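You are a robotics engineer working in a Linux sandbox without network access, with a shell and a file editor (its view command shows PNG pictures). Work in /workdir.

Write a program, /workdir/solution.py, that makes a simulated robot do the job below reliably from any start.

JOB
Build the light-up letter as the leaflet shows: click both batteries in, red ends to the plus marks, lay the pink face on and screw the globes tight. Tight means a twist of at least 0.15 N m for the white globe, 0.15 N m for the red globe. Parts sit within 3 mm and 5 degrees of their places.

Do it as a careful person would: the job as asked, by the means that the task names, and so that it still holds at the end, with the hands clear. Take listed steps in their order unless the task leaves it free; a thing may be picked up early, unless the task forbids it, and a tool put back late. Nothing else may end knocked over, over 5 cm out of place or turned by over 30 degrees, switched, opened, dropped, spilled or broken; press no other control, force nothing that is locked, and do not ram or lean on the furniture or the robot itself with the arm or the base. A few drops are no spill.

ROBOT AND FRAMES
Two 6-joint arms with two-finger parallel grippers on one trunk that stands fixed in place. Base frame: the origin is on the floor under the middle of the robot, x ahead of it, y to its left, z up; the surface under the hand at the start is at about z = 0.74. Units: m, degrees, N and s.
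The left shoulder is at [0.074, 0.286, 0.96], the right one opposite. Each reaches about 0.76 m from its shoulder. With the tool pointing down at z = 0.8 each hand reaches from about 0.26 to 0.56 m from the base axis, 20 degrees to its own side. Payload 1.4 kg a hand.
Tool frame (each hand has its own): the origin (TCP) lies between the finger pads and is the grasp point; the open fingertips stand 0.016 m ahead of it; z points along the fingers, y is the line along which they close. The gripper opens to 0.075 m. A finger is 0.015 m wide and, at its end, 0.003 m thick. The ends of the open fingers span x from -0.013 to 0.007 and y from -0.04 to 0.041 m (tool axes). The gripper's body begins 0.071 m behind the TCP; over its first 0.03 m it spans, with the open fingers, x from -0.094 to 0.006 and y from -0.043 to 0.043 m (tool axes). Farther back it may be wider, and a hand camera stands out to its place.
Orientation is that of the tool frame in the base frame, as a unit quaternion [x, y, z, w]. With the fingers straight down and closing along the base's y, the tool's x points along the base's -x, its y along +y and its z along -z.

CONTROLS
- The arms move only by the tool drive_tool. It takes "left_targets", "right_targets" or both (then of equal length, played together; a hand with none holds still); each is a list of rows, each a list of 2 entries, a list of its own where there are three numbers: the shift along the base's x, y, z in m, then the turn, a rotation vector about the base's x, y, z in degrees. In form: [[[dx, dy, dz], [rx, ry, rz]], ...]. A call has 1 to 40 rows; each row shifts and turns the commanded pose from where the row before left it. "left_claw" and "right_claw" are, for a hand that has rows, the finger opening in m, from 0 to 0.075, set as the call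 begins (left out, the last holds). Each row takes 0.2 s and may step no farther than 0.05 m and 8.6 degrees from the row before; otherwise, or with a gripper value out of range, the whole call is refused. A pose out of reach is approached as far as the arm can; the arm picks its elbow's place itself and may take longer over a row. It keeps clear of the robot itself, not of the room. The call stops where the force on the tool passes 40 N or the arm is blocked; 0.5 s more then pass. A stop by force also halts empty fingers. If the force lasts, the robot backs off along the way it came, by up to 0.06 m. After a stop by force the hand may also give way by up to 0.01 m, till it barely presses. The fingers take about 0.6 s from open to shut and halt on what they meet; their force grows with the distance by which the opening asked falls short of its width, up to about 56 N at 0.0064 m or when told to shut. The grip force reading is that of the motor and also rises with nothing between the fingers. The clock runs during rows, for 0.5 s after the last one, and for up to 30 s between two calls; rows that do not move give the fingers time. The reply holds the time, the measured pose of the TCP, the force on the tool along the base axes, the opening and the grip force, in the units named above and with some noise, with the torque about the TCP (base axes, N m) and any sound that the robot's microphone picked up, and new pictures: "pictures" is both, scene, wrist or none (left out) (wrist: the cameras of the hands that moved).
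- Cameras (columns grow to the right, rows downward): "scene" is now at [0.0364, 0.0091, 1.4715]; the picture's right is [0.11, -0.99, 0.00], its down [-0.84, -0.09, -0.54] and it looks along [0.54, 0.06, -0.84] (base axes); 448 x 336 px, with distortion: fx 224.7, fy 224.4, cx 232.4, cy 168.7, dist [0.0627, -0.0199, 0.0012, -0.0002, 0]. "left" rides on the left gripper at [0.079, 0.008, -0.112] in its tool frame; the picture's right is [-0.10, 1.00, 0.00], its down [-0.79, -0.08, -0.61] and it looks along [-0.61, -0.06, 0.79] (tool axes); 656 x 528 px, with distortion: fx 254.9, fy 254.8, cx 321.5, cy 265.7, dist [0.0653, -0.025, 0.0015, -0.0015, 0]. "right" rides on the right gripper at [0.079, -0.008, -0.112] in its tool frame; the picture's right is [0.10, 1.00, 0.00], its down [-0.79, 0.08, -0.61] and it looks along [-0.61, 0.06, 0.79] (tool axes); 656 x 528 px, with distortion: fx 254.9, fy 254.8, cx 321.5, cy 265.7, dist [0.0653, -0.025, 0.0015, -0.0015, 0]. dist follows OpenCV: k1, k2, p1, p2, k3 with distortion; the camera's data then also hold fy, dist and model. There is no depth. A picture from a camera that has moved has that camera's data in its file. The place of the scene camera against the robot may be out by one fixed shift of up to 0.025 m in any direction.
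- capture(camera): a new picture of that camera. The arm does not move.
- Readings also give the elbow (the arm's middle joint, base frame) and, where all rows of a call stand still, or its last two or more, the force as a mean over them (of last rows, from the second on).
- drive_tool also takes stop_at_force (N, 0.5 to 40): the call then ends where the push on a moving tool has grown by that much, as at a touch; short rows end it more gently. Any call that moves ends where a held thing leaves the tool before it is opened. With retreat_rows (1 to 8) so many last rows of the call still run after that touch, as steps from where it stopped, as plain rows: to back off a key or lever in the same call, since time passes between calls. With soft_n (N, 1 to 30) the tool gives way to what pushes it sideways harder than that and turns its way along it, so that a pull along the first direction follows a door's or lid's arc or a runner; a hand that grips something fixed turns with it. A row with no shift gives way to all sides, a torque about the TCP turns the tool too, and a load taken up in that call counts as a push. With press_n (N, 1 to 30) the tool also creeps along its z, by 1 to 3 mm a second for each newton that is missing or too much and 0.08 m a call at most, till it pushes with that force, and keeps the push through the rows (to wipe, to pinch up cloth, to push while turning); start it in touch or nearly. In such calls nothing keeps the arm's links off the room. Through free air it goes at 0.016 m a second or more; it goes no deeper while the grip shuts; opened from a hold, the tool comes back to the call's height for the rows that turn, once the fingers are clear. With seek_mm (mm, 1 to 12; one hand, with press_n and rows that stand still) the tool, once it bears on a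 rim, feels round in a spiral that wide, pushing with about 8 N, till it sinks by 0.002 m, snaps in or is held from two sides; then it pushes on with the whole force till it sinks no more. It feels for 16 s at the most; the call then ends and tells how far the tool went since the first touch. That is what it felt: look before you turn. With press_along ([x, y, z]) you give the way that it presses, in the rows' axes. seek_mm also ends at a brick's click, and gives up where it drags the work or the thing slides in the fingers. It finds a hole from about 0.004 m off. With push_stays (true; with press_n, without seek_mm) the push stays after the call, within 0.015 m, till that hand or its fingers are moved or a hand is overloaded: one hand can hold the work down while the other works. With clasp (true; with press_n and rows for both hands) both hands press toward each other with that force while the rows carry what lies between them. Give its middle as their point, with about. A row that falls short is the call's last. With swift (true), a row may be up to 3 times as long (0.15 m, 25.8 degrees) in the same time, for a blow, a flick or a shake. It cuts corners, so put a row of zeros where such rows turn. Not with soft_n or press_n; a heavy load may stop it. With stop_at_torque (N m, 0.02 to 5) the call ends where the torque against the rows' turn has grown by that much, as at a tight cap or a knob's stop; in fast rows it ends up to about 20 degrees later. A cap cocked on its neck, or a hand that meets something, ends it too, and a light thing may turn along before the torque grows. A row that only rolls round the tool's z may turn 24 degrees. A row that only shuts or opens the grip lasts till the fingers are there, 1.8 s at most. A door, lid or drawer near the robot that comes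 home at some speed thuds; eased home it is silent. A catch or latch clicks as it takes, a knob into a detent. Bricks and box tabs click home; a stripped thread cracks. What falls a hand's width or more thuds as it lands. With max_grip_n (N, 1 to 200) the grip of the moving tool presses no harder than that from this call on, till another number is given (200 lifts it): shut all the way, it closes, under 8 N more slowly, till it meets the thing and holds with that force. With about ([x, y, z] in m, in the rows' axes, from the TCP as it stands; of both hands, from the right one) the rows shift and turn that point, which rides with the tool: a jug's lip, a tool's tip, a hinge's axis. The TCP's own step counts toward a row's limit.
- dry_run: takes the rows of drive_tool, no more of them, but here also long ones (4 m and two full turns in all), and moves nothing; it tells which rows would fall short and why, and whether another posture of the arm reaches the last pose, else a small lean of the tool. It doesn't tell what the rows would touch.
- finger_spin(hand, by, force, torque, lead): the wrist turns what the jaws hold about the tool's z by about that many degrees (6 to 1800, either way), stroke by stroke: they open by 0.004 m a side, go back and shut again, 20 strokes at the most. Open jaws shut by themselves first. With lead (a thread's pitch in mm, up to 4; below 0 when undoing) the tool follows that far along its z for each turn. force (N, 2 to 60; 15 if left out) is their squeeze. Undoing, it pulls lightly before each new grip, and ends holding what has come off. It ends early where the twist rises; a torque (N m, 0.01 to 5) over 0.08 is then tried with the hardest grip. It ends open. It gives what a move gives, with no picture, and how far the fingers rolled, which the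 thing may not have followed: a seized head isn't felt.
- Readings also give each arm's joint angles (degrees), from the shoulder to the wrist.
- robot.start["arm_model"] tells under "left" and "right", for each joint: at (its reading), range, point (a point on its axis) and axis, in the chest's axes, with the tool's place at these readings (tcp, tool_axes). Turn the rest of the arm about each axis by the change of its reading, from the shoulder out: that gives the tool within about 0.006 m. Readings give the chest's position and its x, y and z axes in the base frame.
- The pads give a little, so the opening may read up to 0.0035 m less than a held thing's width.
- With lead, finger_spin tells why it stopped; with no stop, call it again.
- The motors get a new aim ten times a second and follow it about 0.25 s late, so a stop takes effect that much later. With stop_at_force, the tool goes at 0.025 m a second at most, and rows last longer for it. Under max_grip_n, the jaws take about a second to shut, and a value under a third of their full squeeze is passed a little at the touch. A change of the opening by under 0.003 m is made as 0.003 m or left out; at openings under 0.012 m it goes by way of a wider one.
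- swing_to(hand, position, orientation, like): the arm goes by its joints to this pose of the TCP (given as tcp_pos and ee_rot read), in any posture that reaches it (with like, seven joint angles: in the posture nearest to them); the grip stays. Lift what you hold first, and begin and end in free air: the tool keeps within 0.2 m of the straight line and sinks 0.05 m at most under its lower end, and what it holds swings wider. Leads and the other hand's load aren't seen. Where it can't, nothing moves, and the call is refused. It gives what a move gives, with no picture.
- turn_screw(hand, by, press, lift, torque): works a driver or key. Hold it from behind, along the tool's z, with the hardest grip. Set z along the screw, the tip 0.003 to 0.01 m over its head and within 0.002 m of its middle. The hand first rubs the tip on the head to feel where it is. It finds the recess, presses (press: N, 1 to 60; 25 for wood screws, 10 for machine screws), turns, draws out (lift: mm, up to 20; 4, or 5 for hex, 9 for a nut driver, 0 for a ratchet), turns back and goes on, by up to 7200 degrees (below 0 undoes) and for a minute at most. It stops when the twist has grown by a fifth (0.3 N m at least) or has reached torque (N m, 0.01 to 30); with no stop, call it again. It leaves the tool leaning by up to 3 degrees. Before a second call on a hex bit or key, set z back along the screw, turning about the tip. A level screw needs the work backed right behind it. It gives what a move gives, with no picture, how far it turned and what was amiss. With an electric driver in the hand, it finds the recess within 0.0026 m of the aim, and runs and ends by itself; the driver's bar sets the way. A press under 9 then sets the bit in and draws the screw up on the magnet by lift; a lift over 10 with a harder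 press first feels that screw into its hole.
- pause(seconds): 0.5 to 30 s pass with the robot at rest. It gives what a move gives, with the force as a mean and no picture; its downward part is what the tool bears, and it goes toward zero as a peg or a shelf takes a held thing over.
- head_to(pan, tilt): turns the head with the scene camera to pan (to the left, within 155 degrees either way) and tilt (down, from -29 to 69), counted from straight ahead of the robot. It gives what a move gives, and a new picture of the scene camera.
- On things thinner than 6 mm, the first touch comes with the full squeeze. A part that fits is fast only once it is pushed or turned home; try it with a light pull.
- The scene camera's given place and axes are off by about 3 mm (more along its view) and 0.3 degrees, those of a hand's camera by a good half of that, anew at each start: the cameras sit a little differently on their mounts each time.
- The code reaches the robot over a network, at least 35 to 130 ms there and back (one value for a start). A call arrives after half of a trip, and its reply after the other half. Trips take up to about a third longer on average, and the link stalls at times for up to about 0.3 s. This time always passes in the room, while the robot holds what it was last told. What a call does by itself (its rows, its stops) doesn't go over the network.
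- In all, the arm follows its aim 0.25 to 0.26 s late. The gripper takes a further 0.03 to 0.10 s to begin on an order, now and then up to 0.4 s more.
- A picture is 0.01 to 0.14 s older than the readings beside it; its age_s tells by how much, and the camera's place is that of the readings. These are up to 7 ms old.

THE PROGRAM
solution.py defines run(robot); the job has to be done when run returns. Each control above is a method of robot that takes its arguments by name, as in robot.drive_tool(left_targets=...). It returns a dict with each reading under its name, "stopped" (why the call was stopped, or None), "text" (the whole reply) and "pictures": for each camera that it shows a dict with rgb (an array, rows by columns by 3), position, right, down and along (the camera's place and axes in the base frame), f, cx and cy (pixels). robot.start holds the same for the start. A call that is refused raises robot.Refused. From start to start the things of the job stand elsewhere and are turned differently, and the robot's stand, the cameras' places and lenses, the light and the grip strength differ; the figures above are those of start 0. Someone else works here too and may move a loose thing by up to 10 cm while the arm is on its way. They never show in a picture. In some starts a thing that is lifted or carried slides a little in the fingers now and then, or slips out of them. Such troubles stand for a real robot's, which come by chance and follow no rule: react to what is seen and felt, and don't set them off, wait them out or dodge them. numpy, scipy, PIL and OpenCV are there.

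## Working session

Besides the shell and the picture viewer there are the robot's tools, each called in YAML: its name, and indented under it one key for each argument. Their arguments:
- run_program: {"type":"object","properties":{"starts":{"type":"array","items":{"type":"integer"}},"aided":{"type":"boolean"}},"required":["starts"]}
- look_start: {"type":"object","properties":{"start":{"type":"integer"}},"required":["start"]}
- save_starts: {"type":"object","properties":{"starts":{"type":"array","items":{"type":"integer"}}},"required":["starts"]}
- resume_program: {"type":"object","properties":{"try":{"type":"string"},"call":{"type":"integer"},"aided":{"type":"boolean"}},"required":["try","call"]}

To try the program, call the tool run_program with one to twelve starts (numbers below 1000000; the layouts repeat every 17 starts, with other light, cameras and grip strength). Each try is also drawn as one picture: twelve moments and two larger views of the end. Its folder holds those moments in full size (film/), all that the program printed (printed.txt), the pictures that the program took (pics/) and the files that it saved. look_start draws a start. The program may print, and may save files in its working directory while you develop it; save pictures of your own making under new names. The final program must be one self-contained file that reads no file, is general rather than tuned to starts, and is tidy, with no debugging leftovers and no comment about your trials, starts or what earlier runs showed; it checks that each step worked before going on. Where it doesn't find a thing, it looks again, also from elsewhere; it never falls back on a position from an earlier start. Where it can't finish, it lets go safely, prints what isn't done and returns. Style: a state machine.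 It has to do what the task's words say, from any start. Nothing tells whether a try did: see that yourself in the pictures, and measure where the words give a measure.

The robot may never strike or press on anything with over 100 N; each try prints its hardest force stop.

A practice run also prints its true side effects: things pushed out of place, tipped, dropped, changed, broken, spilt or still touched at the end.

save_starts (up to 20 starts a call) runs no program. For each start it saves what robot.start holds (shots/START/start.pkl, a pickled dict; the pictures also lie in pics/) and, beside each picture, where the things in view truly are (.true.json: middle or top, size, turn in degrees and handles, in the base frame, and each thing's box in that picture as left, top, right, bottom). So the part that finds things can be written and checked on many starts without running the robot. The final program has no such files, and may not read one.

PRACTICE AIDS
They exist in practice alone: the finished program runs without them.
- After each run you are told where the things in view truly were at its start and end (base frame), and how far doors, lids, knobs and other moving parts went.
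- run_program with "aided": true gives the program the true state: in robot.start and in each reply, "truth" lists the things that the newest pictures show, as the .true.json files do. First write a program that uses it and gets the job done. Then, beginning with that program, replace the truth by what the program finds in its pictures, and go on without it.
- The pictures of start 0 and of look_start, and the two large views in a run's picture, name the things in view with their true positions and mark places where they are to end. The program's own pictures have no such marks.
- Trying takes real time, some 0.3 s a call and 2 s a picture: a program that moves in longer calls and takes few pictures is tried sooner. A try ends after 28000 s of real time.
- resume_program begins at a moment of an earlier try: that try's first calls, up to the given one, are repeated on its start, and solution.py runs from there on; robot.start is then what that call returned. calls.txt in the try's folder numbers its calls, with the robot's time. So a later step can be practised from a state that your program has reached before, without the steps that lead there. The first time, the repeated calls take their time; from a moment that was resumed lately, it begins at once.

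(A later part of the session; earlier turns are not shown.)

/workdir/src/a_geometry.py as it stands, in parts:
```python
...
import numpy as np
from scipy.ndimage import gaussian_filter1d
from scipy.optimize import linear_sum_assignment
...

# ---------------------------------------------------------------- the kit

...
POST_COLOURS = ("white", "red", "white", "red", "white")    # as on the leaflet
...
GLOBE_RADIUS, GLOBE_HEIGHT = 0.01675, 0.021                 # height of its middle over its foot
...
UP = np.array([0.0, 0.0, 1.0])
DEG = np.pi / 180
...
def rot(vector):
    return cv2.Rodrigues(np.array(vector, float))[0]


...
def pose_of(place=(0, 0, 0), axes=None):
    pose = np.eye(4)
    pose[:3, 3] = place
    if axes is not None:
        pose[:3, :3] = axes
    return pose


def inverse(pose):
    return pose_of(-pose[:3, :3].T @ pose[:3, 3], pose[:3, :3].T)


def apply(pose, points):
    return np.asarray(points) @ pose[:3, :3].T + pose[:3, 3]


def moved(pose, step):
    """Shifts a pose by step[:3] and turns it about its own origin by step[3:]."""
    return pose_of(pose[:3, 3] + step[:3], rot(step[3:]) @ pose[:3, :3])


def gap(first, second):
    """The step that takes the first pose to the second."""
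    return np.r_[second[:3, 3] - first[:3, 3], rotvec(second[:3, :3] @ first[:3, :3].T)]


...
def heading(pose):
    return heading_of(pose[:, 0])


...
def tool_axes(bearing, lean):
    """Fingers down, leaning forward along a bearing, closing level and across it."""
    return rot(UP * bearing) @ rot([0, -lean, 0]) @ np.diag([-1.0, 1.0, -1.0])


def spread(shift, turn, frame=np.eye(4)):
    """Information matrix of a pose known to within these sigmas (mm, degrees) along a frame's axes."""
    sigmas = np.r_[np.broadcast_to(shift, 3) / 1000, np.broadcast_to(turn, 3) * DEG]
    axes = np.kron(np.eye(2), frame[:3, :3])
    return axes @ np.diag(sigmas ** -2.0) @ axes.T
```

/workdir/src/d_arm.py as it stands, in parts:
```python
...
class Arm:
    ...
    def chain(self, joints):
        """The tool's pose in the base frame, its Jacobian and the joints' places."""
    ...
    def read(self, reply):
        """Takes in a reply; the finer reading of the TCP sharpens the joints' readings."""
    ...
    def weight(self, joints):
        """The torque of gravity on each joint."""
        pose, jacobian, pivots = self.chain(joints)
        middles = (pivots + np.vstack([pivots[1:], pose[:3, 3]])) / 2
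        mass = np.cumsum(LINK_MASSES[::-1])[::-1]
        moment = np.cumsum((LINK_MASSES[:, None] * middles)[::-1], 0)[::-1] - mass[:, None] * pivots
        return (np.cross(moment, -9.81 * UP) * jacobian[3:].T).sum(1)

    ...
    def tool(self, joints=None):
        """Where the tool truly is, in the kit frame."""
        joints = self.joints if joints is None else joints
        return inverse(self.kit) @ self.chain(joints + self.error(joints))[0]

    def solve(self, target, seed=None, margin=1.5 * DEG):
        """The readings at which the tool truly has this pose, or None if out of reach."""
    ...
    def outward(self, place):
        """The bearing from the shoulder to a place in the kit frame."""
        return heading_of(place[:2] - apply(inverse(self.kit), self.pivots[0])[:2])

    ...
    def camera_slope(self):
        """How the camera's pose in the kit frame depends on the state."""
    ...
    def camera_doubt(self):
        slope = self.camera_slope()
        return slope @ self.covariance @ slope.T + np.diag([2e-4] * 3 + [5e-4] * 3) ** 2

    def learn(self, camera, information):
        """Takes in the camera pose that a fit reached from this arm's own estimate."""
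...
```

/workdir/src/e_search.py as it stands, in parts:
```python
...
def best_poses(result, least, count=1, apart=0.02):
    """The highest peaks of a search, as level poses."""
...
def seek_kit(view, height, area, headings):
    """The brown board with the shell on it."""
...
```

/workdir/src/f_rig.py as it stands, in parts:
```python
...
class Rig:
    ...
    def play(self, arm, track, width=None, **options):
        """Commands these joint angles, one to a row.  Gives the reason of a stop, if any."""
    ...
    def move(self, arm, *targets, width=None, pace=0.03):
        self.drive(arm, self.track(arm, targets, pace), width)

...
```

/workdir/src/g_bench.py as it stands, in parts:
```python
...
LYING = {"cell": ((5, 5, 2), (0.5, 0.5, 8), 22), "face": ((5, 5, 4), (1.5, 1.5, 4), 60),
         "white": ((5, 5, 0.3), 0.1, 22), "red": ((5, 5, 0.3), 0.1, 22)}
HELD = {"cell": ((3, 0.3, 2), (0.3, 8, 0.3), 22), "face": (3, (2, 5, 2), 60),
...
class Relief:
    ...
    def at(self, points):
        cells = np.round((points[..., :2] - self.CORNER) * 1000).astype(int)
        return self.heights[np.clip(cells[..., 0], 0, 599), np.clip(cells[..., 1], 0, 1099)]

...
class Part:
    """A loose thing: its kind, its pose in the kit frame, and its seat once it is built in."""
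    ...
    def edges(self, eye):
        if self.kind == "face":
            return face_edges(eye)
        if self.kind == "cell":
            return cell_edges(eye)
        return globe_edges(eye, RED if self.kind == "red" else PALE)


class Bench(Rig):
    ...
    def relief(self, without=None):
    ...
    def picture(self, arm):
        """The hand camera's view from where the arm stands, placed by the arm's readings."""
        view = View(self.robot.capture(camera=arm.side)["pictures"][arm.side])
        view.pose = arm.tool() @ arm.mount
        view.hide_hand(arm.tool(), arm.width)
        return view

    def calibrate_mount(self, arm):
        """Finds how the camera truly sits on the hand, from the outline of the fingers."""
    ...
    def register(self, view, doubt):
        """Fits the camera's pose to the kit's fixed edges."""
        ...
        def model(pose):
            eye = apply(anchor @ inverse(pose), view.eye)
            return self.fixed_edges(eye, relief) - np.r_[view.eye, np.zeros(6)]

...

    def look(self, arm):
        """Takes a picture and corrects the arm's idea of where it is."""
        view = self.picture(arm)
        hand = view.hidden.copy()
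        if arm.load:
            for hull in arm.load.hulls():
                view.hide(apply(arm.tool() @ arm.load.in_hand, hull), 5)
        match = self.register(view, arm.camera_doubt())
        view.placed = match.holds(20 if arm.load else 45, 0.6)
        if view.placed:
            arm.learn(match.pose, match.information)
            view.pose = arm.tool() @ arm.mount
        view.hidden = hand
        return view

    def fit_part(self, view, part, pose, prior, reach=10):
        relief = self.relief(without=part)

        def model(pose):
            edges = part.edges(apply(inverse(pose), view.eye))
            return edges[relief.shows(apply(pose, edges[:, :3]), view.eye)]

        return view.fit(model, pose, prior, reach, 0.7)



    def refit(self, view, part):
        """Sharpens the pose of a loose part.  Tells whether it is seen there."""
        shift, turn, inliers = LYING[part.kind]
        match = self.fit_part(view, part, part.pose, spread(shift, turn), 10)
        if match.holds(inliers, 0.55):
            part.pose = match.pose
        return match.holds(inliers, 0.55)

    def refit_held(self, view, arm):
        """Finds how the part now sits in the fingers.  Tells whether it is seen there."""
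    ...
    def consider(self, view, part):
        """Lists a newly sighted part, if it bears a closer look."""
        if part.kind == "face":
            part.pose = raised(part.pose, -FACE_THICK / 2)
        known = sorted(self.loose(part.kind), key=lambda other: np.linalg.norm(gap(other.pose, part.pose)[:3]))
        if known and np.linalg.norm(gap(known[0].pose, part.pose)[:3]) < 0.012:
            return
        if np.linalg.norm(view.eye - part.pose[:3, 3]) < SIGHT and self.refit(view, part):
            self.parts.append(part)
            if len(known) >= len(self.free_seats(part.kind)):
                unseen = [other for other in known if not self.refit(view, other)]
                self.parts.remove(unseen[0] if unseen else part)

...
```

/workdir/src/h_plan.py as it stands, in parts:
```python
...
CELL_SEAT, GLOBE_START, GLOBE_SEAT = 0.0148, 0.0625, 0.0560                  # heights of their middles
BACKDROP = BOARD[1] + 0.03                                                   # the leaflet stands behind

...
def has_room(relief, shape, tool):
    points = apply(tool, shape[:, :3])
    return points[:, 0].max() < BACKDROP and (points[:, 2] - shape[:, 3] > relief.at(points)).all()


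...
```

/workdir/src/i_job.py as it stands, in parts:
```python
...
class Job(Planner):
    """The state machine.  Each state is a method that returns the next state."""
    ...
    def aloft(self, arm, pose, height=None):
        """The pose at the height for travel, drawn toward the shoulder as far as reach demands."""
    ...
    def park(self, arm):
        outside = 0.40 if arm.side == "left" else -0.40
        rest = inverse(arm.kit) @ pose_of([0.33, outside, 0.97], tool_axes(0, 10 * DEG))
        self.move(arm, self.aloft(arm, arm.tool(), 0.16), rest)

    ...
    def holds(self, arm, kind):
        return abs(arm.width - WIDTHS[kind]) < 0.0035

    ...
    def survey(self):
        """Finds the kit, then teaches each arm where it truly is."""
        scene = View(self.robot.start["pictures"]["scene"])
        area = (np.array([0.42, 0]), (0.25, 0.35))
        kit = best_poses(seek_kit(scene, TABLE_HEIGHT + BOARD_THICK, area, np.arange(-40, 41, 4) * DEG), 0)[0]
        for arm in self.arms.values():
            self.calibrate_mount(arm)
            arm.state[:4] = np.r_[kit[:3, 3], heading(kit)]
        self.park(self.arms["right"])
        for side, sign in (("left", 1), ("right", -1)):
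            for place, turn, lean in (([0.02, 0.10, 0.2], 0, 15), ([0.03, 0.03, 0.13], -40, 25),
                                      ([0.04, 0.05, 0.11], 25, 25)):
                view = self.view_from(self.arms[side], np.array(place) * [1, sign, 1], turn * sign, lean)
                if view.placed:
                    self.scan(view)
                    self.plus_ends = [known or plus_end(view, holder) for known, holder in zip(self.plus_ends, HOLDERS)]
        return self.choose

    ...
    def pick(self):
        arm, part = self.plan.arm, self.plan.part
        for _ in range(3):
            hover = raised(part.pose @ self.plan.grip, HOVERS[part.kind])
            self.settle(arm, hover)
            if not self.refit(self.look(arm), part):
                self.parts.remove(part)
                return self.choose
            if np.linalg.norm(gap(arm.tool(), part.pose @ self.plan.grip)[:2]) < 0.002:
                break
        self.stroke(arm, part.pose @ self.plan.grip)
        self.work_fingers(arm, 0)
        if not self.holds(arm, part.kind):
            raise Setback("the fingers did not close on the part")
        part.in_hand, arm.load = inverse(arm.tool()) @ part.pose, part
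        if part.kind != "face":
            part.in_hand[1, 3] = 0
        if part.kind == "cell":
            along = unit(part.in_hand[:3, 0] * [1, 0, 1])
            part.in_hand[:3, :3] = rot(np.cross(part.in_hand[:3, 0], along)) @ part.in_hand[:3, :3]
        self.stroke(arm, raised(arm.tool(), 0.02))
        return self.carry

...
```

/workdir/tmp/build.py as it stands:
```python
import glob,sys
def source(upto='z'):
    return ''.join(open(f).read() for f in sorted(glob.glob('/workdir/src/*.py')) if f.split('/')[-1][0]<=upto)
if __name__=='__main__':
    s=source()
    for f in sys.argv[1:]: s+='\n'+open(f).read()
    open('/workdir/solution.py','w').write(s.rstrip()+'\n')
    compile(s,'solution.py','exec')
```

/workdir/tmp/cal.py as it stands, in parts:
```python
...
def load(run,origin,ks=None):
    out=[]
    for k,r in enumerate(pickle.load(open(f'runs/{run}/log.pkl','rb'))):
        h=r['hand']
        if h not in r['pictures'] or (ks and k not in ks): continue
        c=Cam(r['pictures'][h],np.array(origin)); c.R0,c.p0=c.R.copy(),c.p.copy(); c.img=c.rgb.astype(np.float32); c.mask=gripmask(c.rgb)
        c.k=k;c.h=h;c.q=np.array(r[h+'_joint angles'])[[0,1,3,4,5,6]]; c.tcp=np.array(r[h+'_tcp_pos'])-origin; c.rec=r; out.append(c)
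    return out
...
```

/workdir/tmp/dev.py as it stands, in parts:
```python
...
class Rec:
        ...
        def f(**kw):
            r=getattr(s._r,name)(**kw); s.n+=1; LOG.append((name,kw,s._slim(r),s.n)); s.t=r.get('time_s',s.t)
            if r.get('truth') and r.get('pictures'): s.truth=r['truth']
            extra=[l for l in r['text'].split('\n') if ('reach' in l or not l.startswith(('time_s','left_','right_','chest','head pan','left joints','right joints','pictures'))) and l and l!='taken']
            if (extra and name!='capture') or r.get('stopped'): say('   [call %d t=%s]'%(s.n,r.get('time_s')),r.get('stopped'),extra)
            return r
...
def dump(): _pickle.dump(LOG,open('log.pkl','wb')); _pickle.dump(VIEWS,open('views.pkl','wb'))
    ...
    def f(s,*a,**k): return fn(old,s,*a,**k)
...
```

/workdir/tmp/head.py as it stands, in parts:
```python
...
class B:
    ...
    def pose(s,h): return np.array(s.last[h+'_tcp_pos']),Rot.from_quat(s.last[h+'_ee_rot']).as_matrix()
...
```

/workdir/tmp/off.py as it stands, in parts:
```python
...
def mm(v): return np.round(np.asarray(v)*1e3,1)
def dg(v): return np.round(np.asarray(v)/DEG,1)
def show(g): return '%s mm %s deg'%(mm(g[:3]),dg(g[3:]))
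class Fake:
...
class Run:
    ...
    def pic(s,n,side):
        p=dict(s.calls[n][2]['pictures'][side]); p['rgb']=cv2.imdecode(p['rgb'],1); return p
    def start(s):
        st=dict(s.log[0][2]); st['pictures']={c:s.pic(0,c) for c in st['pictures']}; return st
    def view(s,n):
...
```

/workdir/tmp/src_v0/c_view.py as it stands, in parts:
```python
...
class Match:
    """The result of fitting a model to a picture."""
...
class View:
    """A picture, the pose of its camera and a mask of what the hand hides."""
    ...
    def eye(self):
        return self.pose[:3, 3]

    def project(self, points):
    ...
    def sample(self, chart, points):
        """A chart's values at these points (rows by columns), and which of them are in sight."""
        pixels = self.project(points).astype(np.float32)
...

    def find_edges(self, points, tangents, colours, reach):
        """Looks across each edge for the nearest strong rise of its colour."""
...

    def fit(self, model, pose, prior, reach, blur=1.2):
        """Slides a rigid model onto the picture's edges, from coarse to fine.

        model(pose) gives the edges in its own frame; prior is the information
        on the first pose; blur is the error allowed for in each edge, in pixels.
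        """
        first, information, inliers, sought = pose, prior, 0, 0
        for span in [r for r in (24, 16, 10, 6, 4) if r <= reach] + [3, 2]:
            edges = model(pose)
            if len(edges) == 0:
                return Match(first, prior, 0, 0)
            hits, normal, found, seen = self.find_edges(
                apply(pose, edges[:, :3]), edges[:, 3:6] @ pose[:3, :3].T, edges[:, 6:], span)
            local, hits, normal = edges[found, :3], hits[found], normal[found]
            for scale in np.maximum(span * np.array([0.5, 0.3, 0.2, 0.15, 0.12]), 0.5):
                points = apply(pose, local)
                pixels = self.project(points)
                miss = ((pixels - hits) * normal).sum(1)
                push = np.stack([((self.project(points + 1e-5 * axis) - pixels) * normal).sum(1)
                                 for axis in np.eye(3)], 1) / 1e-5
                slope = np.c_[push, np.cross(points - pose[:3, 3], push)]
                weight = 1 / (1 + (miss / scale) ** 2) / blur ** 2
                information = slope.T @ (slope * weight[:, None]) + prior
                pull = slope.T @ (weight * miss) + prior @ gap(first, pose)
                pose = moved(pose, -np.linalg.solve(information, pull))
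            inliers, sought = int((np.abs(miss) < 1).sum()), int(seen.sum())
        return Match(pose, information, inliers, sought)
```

View /workdir/tmp/a.png

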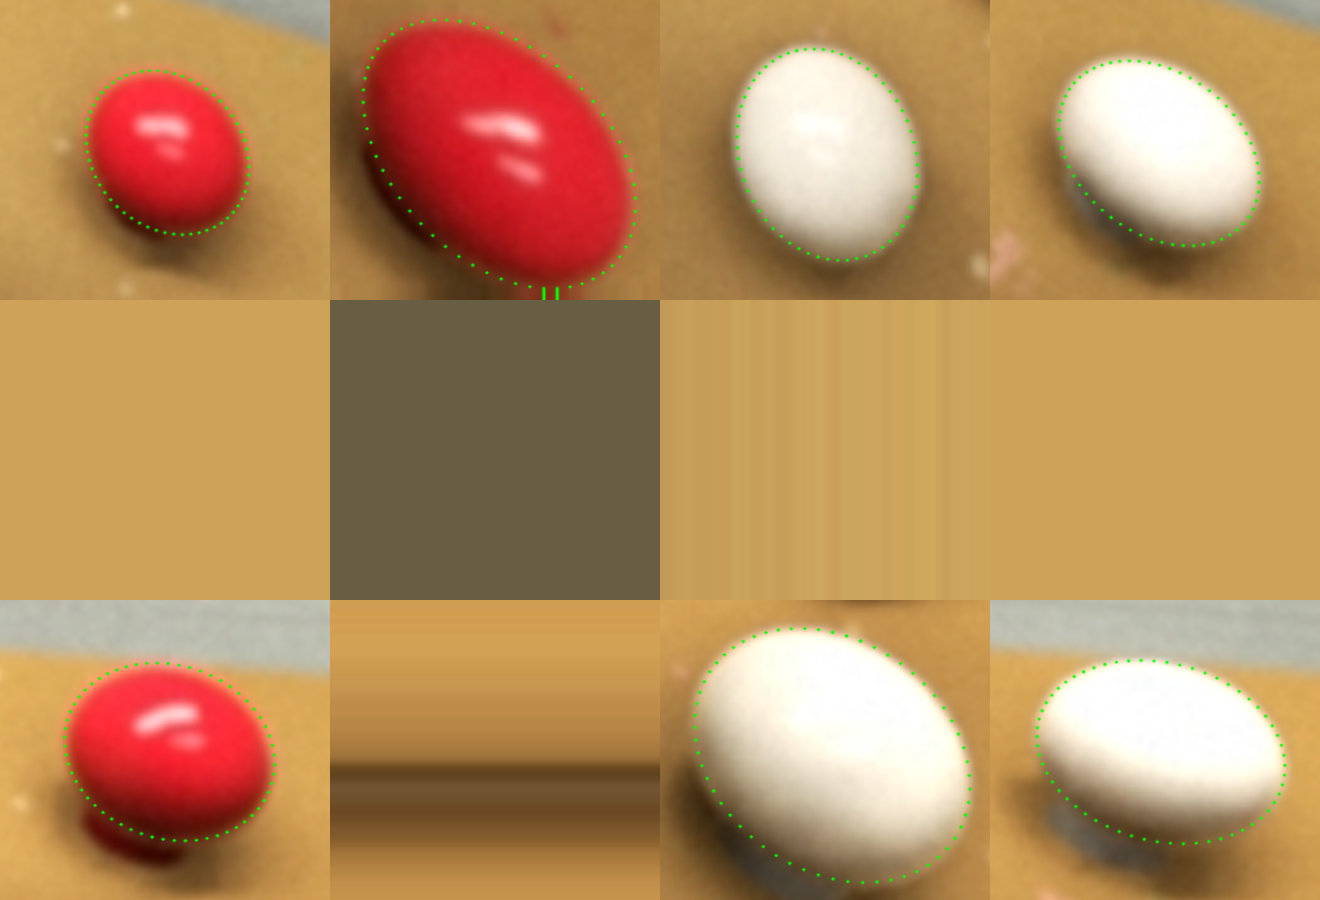

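```bash
cd /workdir; cat > tmp/t11.py <<'E'
from off import *
R=Run(20); ims=[]
for n in (2,3,4,5,6,7,9,10,11,12):
    name,kw,r=R.calls[n]; side='left' if n<8 else 'right'
    print(n,name,r.get('time_s'),r.get(side+'_joint angles'),r.get(side+'_tcp_pos'),{c:(p.get('age_s'),p['position']) for c,p in r['pictures'].items()},len(kw.get(side+'_targets',[])))
print([k for k in R.calls[3][2]])
b=Job(Fake(R.start())); a=b.arms['left']; b.calibrate_mount(a); a.state[:3]=[.4945,-.04,.749]
for n in (3,5,7):
    a.read(R.calls[n-1][2]); v=R.view(n); v.pose=a.tool()@a.mount; best=None
    for k in range(7):
        v.pose=moved(a.tool()@a.mount,np.r_[0,0,0,a.tool()[:3,1]*(k-3)*2*DEG])
        m=b.register(v,np.diag([.02]*3+[.05]*3)**2)
        if best is None or m.inliers>best.inliers: best=m
    m=best; print(n,m.inliers,m.share,show(gap(a.tool()@a.mount,m.pose)),'weight',a.weight(a.joints))
    T=m.pose@inverse(a.mount); a0=a.state.copy(); a.state[4:]=0; print('   joint errors',dg(a.solve(T,a.joints)-a.joints)); a.state=a0
E
cd tmp; python3 t11.py
```

```text
2 drive_tool 4.5 [27.8, 50.4, 0.0, 36.2, 76.0, 90.4, 0.2] [0.4976, 0.0706, 0.9598] {} 8
3 capture None None None {'left': (0.024, array([0.4035, 0.1285, 1.0421]))} 0
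4 drive_tool 7.8 [33.4, 64.1, 0.0, 25.2, 64.5, 76.0, -40.9] [0.5362, -0.0291, 0.9059] {} 8
5 capture None None None {'left': (0.04, array([0.5045, 0.0912, 0.9644]))} 0
6 drive_tool 10.6 [34.5, 56.4, 0.0, 45.1, 49.3, 102.7, 22.1] [0.5441, -0.008, 0.8869] {} 10
7 capture None None None {'left': (0.036, array([0.4199, 0.0196, 0.9412]))} 0
9 drive_tool 18.2 [18.2, 53.1, 0.0, 31.5, 79.1, 89.8, 0.0] [0.5299, -0.1446, 0.9586] {} 11
10 capture None None None {'right': (0.037, array([ 0.4306, -0.1864,  1.044 ]))} 0
11 drive_tool 21.2 [23.5, 50.0, 0.0, 55.8, 55.7, 72.6, -40.2] [0.5271, -0.0717, 0.8817] {} 8
12 capture None None None {'right': (0.046, array([ 0.488 , -0.1851,  0.9497]))} 0
['stopped', 'text', 'taken', 'truth', 'pictures']
3 349 0.9858757062146892 [ 1.3 10.1  1.5] mm [-0.5  4.7  1.6] deg weight [ 0.     11.216   5.227   0.4958 -0.0058  0.0011]
   joint errors [-1.9  4.8 -5.9  6.5 -2.6  0.3]
5 347 0.9886039886039886 [ -4.4  18.2 -11.9] mm [1.3 6.3 1. ] deg weight [ 0.     12.576   5.5863  0.7924  0.0843  0.0216]Traceback (most recent call last):
  File "/workdir/tmp/t11.py", line 15, in <module>
    T=m.pose@inverse(a.mount); a0=a.state.copy(); a.state[4:]=0; print('   joint errors',dg(a.solve(T,a.joints)-a.joints)); a.state=a0
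                                                                                            ~~~~~~~~~~~~~~~~~~~^~~~~~~~~
TypeError: unsupported operand type(s) for -: 'NoneType' and 'float'
```

```bash
cd /workdir; cat > tmp/t11.py <<'E'
from off import *
R=Run(20); ims=[]
b=Job(Fake(R.start())); a=b.arms['left']; m0=a.mount.copy(); b.calibrate_mount(a); a.state[:3]=[.4945,-.04,.749]
obs=[]
for n in (3,5,7):
    a.read(R.calls[n-1][2]); v=R.view(n); print('read vs picture',show(gap(a.chain(a.joints)[0]@m0,View(R.pic(n,'left')).pose))); best=None
    for k in range(7):
        v.pose=moved(a.tool()@a.mount,np.r_[0,0,0,0,(k-3)*2*DEG,0])
        m=b.register(v,np.diag([.02]*3+[.05]*3)**2)
        if best is None or m.inliers>best.inliers: best=m
    m=best; g=gap(a.tool()@a.mount,m.pose); print(n,m.inliers,show(g),'joints',dg(a.joints),'w',a.weight(a.joints))
    obs.append((a.camera_slope(),g))
P=a.covariance
for name,idx in(('base',None),):
    H=np.vstack([o[0] for o in obs]); y=np.hstack([o[1] for o in obs]); W=np.diag(np.tile([3e-4]*3+[1e-3]*3,3)**2)
    x=P@H.T@np.linalg.solve(H@P@H.T+W,y); print(mm(x[:3]),dg(x[3:10]),dg(x[10:16]),dg(x[16:])); r=(y-H@x).reshape(3,6)
    for q in r: print(show(q))
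E
cd tmp; python3 t11.py
```

```text
read vs picture [-0.3  1.1 -1.6] mm [0.3 0.6 0.2] deg
3 349 [ 1.3 10.1  1.5] mm [-0.5  4.7  1.6] deg joints [27.8 50.4 36.2 76.  90.4  0.2] w [ 0.     11.216   5.227   0.4958 -0.0058  0.0011]
read vs picture [-1.3  0.3 -2.7] mm [0.4 0.6 0. ] deg
5 111 [ 31.4 -10.4   7.3] mm [ 3.4 11.4 -0. ] deg joints [ 33.4  64.1  25.2  64.5  76.  -40.9] w [ 0.     12.576   5.5863  0.7924  0.0843  0.0216]
read vs picture [-0.3 -0.4  0.2] mm [ 0. -0.  0.] deg
7 296 [6.8 9.9 6.4] mm [-0.8  2.9  0.8] deg joints [ 34.5  56.4  45.1  49.3 102.7  22.1] w [ 0.     12.2633  5.7928  0.847  -0.1071 -0.0008]
[-94.3  36.9 114.6] [ 10.5   0.9 -41.5  38.9   0.2   1.9  12.5] [ 0.   0.5  0.4  0.2 -1.9 -0. ] [ 0.  -0.1  0.1  0.   0.   0.1]
[-7.9  4.5 -1.2] mm [-1.4 -0.5  0.4] deg
[10.2 -7.1 -3.5] mm [ 1.3  2.  -0.4] deg
[-2.3  2.6  4. ] mm [ 0.5 -1.8  0.3] deg
```

```bash
cd /workdir
python3 - <<'E'
p='/workdir/src/g_bench.py'; s=open(p).read()
s=s.replace('''        view = View(self.robot.capture(camera=arm.side)["pictures"][arm.side])
''','''        self.play(arm, [arm.aim], pictures="wrist")
        view = View(self.reply["pictures"][arm.side])
''')
open(p,'w').write(s)
E
cat > tmp/x10.py <<'E'
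def run(robot):
    b=Job(Rec(robot))
    try:
        for a in b.arms.values(): b.calibrate_mount(a); a.state[:3]=[.4945,-.04,.749]
        b.park(b.arms['right'])
        for side in ('left','right'):
            a=b.arms[side]; sg=1 if side=='left' else -1
            for r,turn in ((.40,0),(.46,0),(.52,0),(.56,0),(.58,0),(.56,0),(.52,0),(.46,0),(.52,-40),(.56,-40),(.52,30))[:11 if sg>0 else 7]:
                o=a.outward(np.array([0,0,0])); p=apply(inverse(a.kit),a.pivots[0])+rot(UP*o)@[r,0,0]; p[2]=.13
                b.move(a,b.aloft(a,pose_of(p,tool_axes(o+turn*DEG*sg,25*DEG))))
                v=b.picture(a); VIEWS.append(dict(n=b.robot.n,side=a.side,pose=v.pose,tool=a.tool(),width=a.width,placed=0,truth=None,parts=[],plus=[0,0]))
            b.park(a)
    finally: dump()
E
python3 tmp/build.py tmp/dev.py tmp/x10.py
```

```text
(no output)
```

run_program:
  starts: [1]
  aided: true

```text
start 1: the program ran to its end; ended at 50 s after 39 calls; force stops 0; side effects: none; picture: runs/021_start1/film.png
truly, at the start (base frame, m): marquee letter face middle [0.546, 0.215, 0.763], turned 0.0 degrees; battery middle [0.462, -0.205, 0.76], turned 0.0 degrees; battery middle [0.462, -0.26, 0.76], turned 0.0 degrees; white globe middle [0.562, -0.205, 0.768], turned -90.0 degrees; red globe middle [0.562, -0.345, 0.768], turned -90.0 degrees; white globe middle [0.562, -0.275, 0.768], turned -90.0 degrees; red globe middle [0.632, -0.24, 0.768], turned -90.0 degrees; white globe middle [0.632, -0.31, 0.768], turned -90.0 degrees; marquee letter shell middle [0.546, -0.04, 0.773], turned 0.0 degrees; marquee letter work board middle [0.547, -0.04, 0.75], turned -90.0 degrees
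truly, at the end (base frame, m): marquee letter face middle [0.546, 0.215, 0.763], turned 0.0 degrees; battery middle [0.462, -0.205, 0.76], turned 0.0 degrees; battery middle [0.462, -0.26, 0.76], turned 0.0 degrees; white globe middle [0.562, -0.205, 0.768], turned -90.0 degrees; red globe middle [0.562, -0.345, 0.768], turned -90.0 degrees; white globe middle [0.562, -0.275, 0.768], turned -90.0 degrees; red globe middle [0.632, -0.24, 0.768], turned -90.0 degrees; white globe middle [0.632, -0.31, 0.768], turned -90.0 degrees; marquee letter shell middle [0.546, -0.04, 0.773], turned 0.0 degrees
```

```bash
cd /workdir; cat > tmp/t11.py <<'E'
from off import *
R=Run(21)
b=Job(Fake(R.start()))
print(R.start()['arm_model']['left']['range'])
for a in b.arms.values(): b.calibrate_mount(a); a.state[:3]=[.4945,-.04,.749]
obs=[]
for n,d in R.views.items():
    a=b.arms[d['side']]; a.read(R.calls[n-1][2]); q0=a.joints; a.read(R.calls[n][2]); v=R.view(n); best=None
    ax=a.chain(a.joints)[1][3:,1]; rad=np.cross(ax,UP)
    for k,dz in [(k,dz) for k in (2,0,4,6,-2) for dz in (0,-.012,.012)]:
        v.pose=moved(a.tool()@a.mount,np.r_[0,0,dz,ax*k*DEG])
        m=b.register(v,np.diag([.02]*3+[.05]*3)**2)
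        if best is None or m.share>best.share: best=m
        if best.share>.9: break
    m=best; g=gap(a.tool()@a.mount,m.pose); F=np.array([rad,ax,UP])
    print(n,a.side[0],m.inliers,'%.2f'%m.share,mm(F@g[:3]),dg(F@g[3:]),'q',dg(a.joints),'creep',dg(a.joints-q0)[1:4],a.force)
E
cd tmp; python3 t11.py
```

```text
[[-148.0, 173.0], [-88.0, 118.0], [0.0, 0.0], [2.0, 175.0], [-88.0, 88.0], [2.0, 178.0], [-118.0, 118.0]]
3 l 331 0.98 [-1.8 10.5  1.9] [-2.3  2.3  0.6] q [ 38.   18.1 106.2  29.   90.5   0.1] creep [-0.  -0.   0.1] [-0.06 -0.43  0.56]
5 l 347 0.98 [-1.9 12.1  3.3] [-2.3  2.3  0.9] q [38.  30.3 88.7 34.1 90.4 -0.1] creep [ 0.3 -0.3 -0. ] [-2.37  2.23 -0.38]
7 l 372 0.99 [-1.7 12.7  4.8] [-2.3  2.3  1.1] q [37.8 44.5 64.4 44.2 90.3 -0.3] creep [-0.1  0.  -0.1] [-1.97  1.81 -0.49]
9 l 347 0.99 [-1.9 13.3  5.5] [-2.3  2.3  1. ] q [38.  58.  40.3 54.9 90.3 -0.2] creep [ 0.1 -0.6  0.2] [-2.69  2.68 -0.5 ]
11 l 348 1.00 [-4.  13.5  5.1] [-2.3  2.2  1. ] q [38.  63.8 28.9 60.6 90.3 -0.2] creep [ 0.7 -0.2  0.8] [-6.55  5.13 -1.88]
13 l 347 0.99 [-2.3 13.3  5.2] [-2.3  2.2  1. ] q [38.  58.6 38.9 56.2 90.3 -0.1] creep [-0.4 -0.  -0.5] [ 5.35 -3.99  1.4 ]
15 l 367 0.99 [-1.7 12.4  4.5] [-2.3  2.3  1. ] q [38.1 44.8 64.1 44.4 90.3  0. ] creep [0.  0.1 0. ] [ 2.42 -1.49  0.9 ]
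17 l 338 0.98 [-1.7 10.8  3. ] [-2.3  2.4  0.7] q [38.1 30.4 89.3 34.3 90.4  0.2] creep [-0.1  0.3 -0. ] [ 2.6  -2.31  0.09]
19 l 371 0.99 [-3.  10.7  2.7] [-2.2  2.6  1. ] q [ 35.8  48.   57.3  53.6  73.5 -39.2] creep [-0.  0. -0.] [-1.97  1.48 -0.62]
21 l 357 0.99 [-4.9 12.7  3. ] [-2.2  2.6  1.2] q [ 35.9  60.4  34.1  64.   73.5 -39.3] creep [ 0.3 -0.3  0.1] [-5.91  4.09 -1.4 ]
23 l 312 0.97 [-0.6 12.9  5.6] [-2.4  2.   1. ] q [ 39.5  47.   60.5  49.6 102.5  29.2] creep [-0.   0.  -0.1] [ 0.29  0.06 -0.45]
26 r 273 0.94 [0.4 3.6 2.9] [-0.4 -1.8 -1.7] q [ 31.5  17.9 106.6  29.6  90.    0.4] creep [ 0.1 -0.  -0. ] [-0.06 -0.27  0.3 ]
28 r 242 0.96 [0.1 5.5 3.9] [-0.6 -1.9 -1.8] q [31.1 29.6 89.7 34.3 89.9  0.4] creep [ 0.1 -0.   0.1] [-1.03 -0.86  0.05]
30 r 283 0.99 [0.1 6.  5.6] [-0.5 -2.  -1.7] q [31.1 43.8 65.5 43.9 89.9  0.4] creep [-0.  -0.1 -0. ] [-3.55 -1.47 -0.42]
32 r 156 0.98 [-0.   6.2  7. ] [-0.4 -2.1 -1.7] q [31.1 57.3 40.7 54.9 90.   0.4] creep [-0.1 -0.  -0. ] [-2.93 -1.64 -0.59]
34 r 148 0.98 [0.2 6.1 7.7] [-0.5 -2.  -1.7] q [31.1 64.6 26.6 61.8 89.9  0.4] creep [-0. -0. -0.] [-1.79 -0.87 -0.1 ]
36 r 169 0.98 [0.  6.4 6.7] [-0.5 -2.  -1.7] q [31.  59.3 38.7 56.  89.9  0.4] creep [ 0.1 -0.   0. ] [ 2.67  1.99 -0.39]
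38 r 281 0.99 [0.2 5.6 5.3] [-0.4 -2.  -1.8] q [30.9 45.2 64.  44.7 90.  -0.1] creep [ 0.  0. -0.] [ 0.78  0.31 -0.45]
```

```bash
cd /workdir; cat > tmp/t12.py <<'E'
from off import *
def resid(v,edges,pose,img):
    old=v.image; v.image=img
    P=apply(pose,edges[:,:3]); hits,normal,found,seen=v.find_edges(P,edges[:,3:6]@pose[:3,:3].T,edges[:,6:],3); v.image=old
    r=((hits-v.project(P))*normal).sum(1)[found]
    return '%3d %5.2f(%.2f)'%(len(r),np.median(r),np.median(np.abs(r-np.median(r)))) if len(r) else '   -'
def chroma(im):
    s=im.sum(2,keepdims=True)+30; return (im+10)/s*400
V=[]
R=Run(20); V+=[R.view(n) for n in (10,14)]
for r,i,s,d,n in pickle.load(open('/workdir/tmp/views.pkl','rb')):
    v=View.__new__(View); v.__dict__=d; V.append(v); v.tag=(r,i,s)
for v in V:
    ims=[v.image,(255*(v.image/255)**2.2).astype(np.float32)*1.5,chroma(v.image)]
    for k,p in (('red',[.137,-.2,.021]),('white',[.067,-.165,.021]),('cell',[-.033,-.165,.011])):
        part=Part(k,pose_of(p)); e=part.edges(v.eye-p)
        if k=='cell': e=e[:28]
        if np.linalg.norm(v.eye-p)<.33 and v.sample(v.hidden,apply(part.pose,e[None,:,:3]))[1].mean()>.9:
            print(getattr(v,'tag',''),k,'%.2f'%np.linalg.norm(v.eye-p),[resid(v,e,part.pose,im) for im in ims])
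E
cd tmp; python3 t12.py
```

```text
 white 0.30 [' 60 -0.22(0.12)', ' 49  0.37(0.13)', ' 60 -0.75(0.16)']
 red 0.30 [' 56  0.83(0.17)', ' 52 -0.14(0.19)', ' 60  1.30(0.14)']
 white 0.24 [' 56  0.03(0.34)', ' 40  0.64(0.14)', ' 56 -0.48(0.28)']
('004_start11', 3, 'right') red 0.33 [' 60  0.94(0.32)', ' 54 -0.05(0.30)', ' 60  0.97(0.28)']
('004_start11', 3, 'right') white 0.29 [' 60 -0.24(0.39)', ' 59  0.43(0.37)', ' 60 -0.86(0.29)']
('004_start11', 4, 'right') red 0.26 [' 58  0.97(0.41)', ' 49 -0.17(0.52)', ' 60  1.35(0.31)']
('004_start11', 4, 'right') white 0.21 [' 60  0.00(0.43)', ' 52  0.54(0.59)', ' 60 -0.91(0.54)']
('004_start11', 5, 'right') red 0.23 [' 60  0.98(0.55)', ' 58  0.12(0.72)', ' 60  1.23(0.44)']
('004_start11', 6, 'right') red 0.33 [' 57  0.66(0.08)', ' 46 -0.16(0.19)', ' 60  1.11(0.08)']
('004_start11', 6, 'right') white 0.26 [' 56 -0.13(0.16)', ' 36  0.46(0.11)', ' 59 -0.58(0.19)']
('004_start11', 6, 'right') cell 0.24 [' 28  1.09(0.15)', ' 18  0.97(0.08)', ' 28  1.33(0.35)']
('004_start11', 15, 'right') cell 0.26 [' 28  0.34(0.29)', ' 19  0.10(0.06)', ' 28  0.43(0.14)']
('004_start11', 16, 'right') red 0.23 [' 57  0.58(0.15)', ' 44 -0.43(0.29)', ' 60  1.11(0.13)']
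('004_start11', 17, 'right') red 0.18 [' 50  0.22(0.12)', ' 41 -0.59(0.08)', ' 58  0.99(0.21)']
('004_start11', 17, 'right') white 0.14 [' 45 -1.04(0.70)', ' 39 -0.81(0.71)', ' 47 -1.32(0.84)']
('004_start11', 18, 'right') white 0.21 [' 59 -0.40(0.14)', ' 38  0.03(0.15)', ' 55 -0.84(0.09)']
('004_start11', 18, 'right') cell 0.17 [' 28  0.45(0.18)', ' 23  0.21(0.07)', ' 28  0.42(0.36)']
('004_start11', 19, 'right') red 0.23 [' 53  0.06(0.72)', ' 46 -0.44(0.85)', ' 60  0.70(0.87)']
('004_start11', 19, 'right') white 0.20 [' 45 -0.69(0.32)', ' 42 -0.13(0.47)', ' 49 -0.85(0.55)']
('004_start11', 19, 'right') cell 0.16 [' 22 -0.06(0.12)', ' 17 -0.36(0.03)', ' 28  0.19(0.27)']
('004_start11', 26, 'left') red 0.32 [' 59  0.55(0.31)', ' 40  0.01(0.24)', ' 60  0.97(0.27)']
('004_start11', 26, 'left') cell 0.32 [' 28  0.08(0.33)', ' 16  0.03(0.05)', ' 28  0.11(0.27)']
('004_start11', 27, 'left') white 0.31 [' 50 -0.16(0.16)', ' 38  0.20(0.14)', ' 58 -0.56(0.34)']
('004_start11', 28, 'left') red 0.32 [' 60  0.88(0.35)', ' 44 -0.26(0.38)', ' 60  1.23(0.24)']
('004_start11', 28, 'left') white 0.27 [' 55 -0.25(0.36)', ' 40  0.42(0.36)', ' 58 -0.67(0.37)']
('003_start0', 11, 'right') red 0.26 [' 60  0.47(0.18)', ' 55 -0.45(0.25)', ' 60  0.96(0.14)']
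('003_start0', 11, 'right') cell 0.22 [' 28  0.60(0.18)', ' 17  0.28(0.05)', ' 28  0.77(0.14)']
('003_start0', 12, 'right') cell 0.17 [' 28  0.68(0.16)', ' 20  0.66(0.07)', ' 28  0.58(0.50)']
('003_start0', 17, 'right') cell 0.29 [' 28  0.24(0.51)', ' 27 -0.37(0.35)', ' 28  0.03(0.08)']
('003_start0', 18, 'right') white 0.24 [' 60 -0.43(0.12)', ' 45  0.03(0.19)', ' 60 -0.69(0.15)']
('003_start0', 18, 'right') cell 0.23 [' 28  0.26(0.41)', ' 28 -0.37(0.85)', ' 28  0.39(0.32)']
```

```bash
cd /workdir
python3 - <<'E'
p='/workdir/src/c_view.py'; s=open(p).read()
a=s.index("    def fit(self"); b=s.index("# ------",a) if "# ------" in s[a:] else len(s)
s=s[:a]+'''    def fit(self, model, pose, prior, reach, blur=1.2, bloom=0.01):
        """Slides a rigid model onto the picture's edges, from coarse to fine.

        model(pose) gives the edges in its own frame; prior is the information
        on the first pose.  In pixels, blur is the error allowed for in each
        edge, and bloom how far a soft picture may push all of them in or out.
        """
        first, prior, swell = pose, block_diag(prior, bloom ** -2), 0.0
        for span in [r for r in (24, 16, 10, 6, 4) if r <= reach] + [3, 2]:
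            edges = model(pose)
            if len(edges) == 0:
                return Match(first, prior[:6, :6], 0, 0)
            hits, normal, found, seen = self.find_edges(
                apply(pose, edges[:, :3]), edges[:, 3:6] @ pose[:3, :3].T, edges[:, 6:], span)
            local, hits, normal = edges[found, :3], hits[found], normal[found]
            for scale in np.maximum(span * np.array([0.5, 0.3, 0.2, 0.15, 0.12]), 0.5):
                points = apply(pose, local)
                pixels = self.project(points)
                miss = ((pixels - hits) * normal).sum(1) + swell
                push = np.stack([((self.project(points + 1e-5 * axis) - pixels) * normal).sum(1)
                                 for axis in np.eye(3)], 1) / 1e-5
                slope = np.c_[push, np.cross(points - pose[:3, 3], push), np.full(len(push), span < 5)]
                weight = 1 / (1 + (miss / scale) ** 2) / blur ** 2
                information = slope.T @ (slope * weight[:, None]) + prior
                step = np.linalg.solve(information, slope.T @ (weight * miss) + prior @ np.r_[gap(first, pose), swell])
                pose, swell = moved(pose, -step[:6]), swell - step[6]
        return Match(pose, information[:6, :6], int((np.abs(miss) < 1).sum()), int(seen.sum()))


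'''+s[b:]
open(p,'w').write(s)
p='/workdir/src/a_geometry.py'; s=open(p).read()
s=s.replace("from scipy.ndimage","from scipy.linalg import block_diag\nfrom scipy.ndimage")
open(p,'w').write(s)
p='/workdir/src/g_bench.py'; s=open(p).read()
s=s.replace('''        self.play(arm, [arm.aim], pictures="wrist")
''','''        for _ in range(3):
            before = arm.joints
            self.play(arm, [arm.aim], pictures="wrist")
            if np.abs(arm.joints - before).max() < 1.0 * DEG:
                break
''')
s=s.replace("return view.fit(model, pose, prior, reach, 0.7)","return view.fit(model, pose, prior, reach, 0.7, 0.6)")
s=s.replace('''        match = self.register(view, arm.camera_doubt())
        view.placed = match.holds(20 if arm.load else 45, 0.6)
        if view.placed:
            arm.learn(match.pose, match.information)
            view.pose = arm.tool() @ arm.mount
''','''        match = self.register(view, arm.camera_doubt())
        view.placed = match.holds(20 if arm.load else 45, 0.6)
        if not view.placed and not arm.load:
            view.placed, match = self.register_anew(arm, view)
        if view.placed:
            arm.learn(match.pose, match.information)
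        view.pose = arm.tool() @ arm.mount
''')
s=s.replace('''    def look(self, arm):''','''    def register_anew(self, arm, view):
        """Allows that the kit has shifted, and seeks it in the picture."""
        state, covariance = arm.state, arm.covariance
        arm.covariance = covariance + np.diag(np.r_[0.02, 0.02, 0.002, 3 * DEG, np.full(6, DEG), np.zeros(12)] ** 2)
        found = best_poses(seek_kit(view, 0, (np.zeros(2), (0.12, 0.12)), np.arange(-30, 31, 3) * DEG), 0.1, 2)
        for shift in [np.eye(4)] + found:
            kit = pose_of(state[:3], rot(UP * state[3])) @ shift
            arm.state = np.r_[kit[:3, 3], heading(kit), state[4:]]
            view.pose = arm.tool() @ arm.mount
            match = self.register(view, arm.camera_doubt())
            if match.holds(100, 0.7):
                return True, match
        arm.state, arm.covariance = state, covariance
        return False, None

    def look(self, arm):''')
s=s.replace('''        shift, turn, inliers = LYING[part.kind]
        match = self.fit_part(view, part, part.pose, spread(shift, turn), 10)
        if match.holds(inliers, 0.55):
            part.pose = match.pose
''','''        shift, turn, inliers = LYING[part.kind]
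        match = self.fit_part(view, part, part.pose, spread(np.minimum(shift, 1 if part in self.parts else 5), turn), 10)
        if match.holds(inliers, 0.55):
            part.pose = match.pose
            if part.kind in POST_COLOURS:
                part.pose[2, 3] = GLOBE_HEIGHT
''')
s=s.replace('"white": ((5, 5, 0.3), 0.1, 22), "red": ((5, 5, 0.3), 0.1, 22)}','"white": ((5, 5, 0.6), 0.1, 22), "red": ((5, 5, 0.6), 0.1, 22)}')
s=s.replace('''        known = sorted(''','''        if part.kind == "white" and self.relief().at(part.pose[:3, 3]) > 0.001:
            return
        known = sorted(''')
open(p,'w').write(s)
p='/workdir/src/h_plan.py'; s=open(p).read()
s=s.replace("return points[:, 0].max() < BACKDROP and","return (points @ [1, 0, -0.2]).max() < BACKDROP and")
s=s.replace("# the leaflet stands behind","# the leaflet leans back from here")
open(p,'w').write(s)
p='/workdir/src/i_job.py'; s=open(p).read()
s=s.replace("([0.02, 0.10, 0.2], 0, 15)","([-0.02, 0.16, 0.19], 0, 0)")
open(p,'w').write(s)
E
python3 tmp/build.py tmp/dev.py
```

```text
(no output)
```

run_program:
  starts: [1]
  aided: true

```text
start 1: the program ran to its end; ended at 89 s after 46 calls; force stops 0; side effects: none; picture: runs/022_start1/film.png
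truly, at the start (base frame, m): marquee letter face middle [0.546, 0.215, 0.763], turned 0.0 degrees; battery middle [0.462, -0.205, 0.76], turned 0.0 degrees; battery middle [0.462, -0.26, 0.76], turned 0.0 degrees; white globe middle [0.562, -0.205, 0.768], turned -90.0 degrees; red globe middle [0.562, -0.345, 0.768], turned -90.0 degrees; white globe middle [0.562, -0.275, 0.768], turned -90.0 degrees; red globe middle [0.632, -0.24, 0.768], turned -90.0 degrees; white globe middle [0.632, -0.31, 0.768], turned -90.0 degrees; marquee letter shell middle [0.546, -0.04, 0.773], turned 0.0 degrees; marquee letter work board middle [0.547, -0.04, 0.75], turned -90.0 degrees
truly, at the end (base frame, m): marquee letter face middle [0.546, 0.215, 0.763], turned 0.0 degrees; battery middle [0.614, -0.093, 0.768], turned 0.0 degrees; white globe middle [0.562, -0.205, 0.768], turned -90.0 degrees; red globe middle [0.562, -0.345, 0.768], turned -90.0 degrees; white globe middle [0.562, -0.275, 0.768], turned -90.0 degrees; red globe middle [0.632, -0.24, 0.768], turned -90.0 degrees; white globe middle [0.632, -0.31, 0.768], turned -90.0 degrees; marquee letter shell middle [0.546, -0.04, 0.773], turned 0.0 degrees; marquee letter work board middle [0.547, -0.04, 0.75], turned -90.0 degrees; marquee letter leaflet middle [0.89, -0.141, 0.873], turned -78.0 degrees
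Setback: the battery did not click in
calls 46 pictures 13 time 89.3
```

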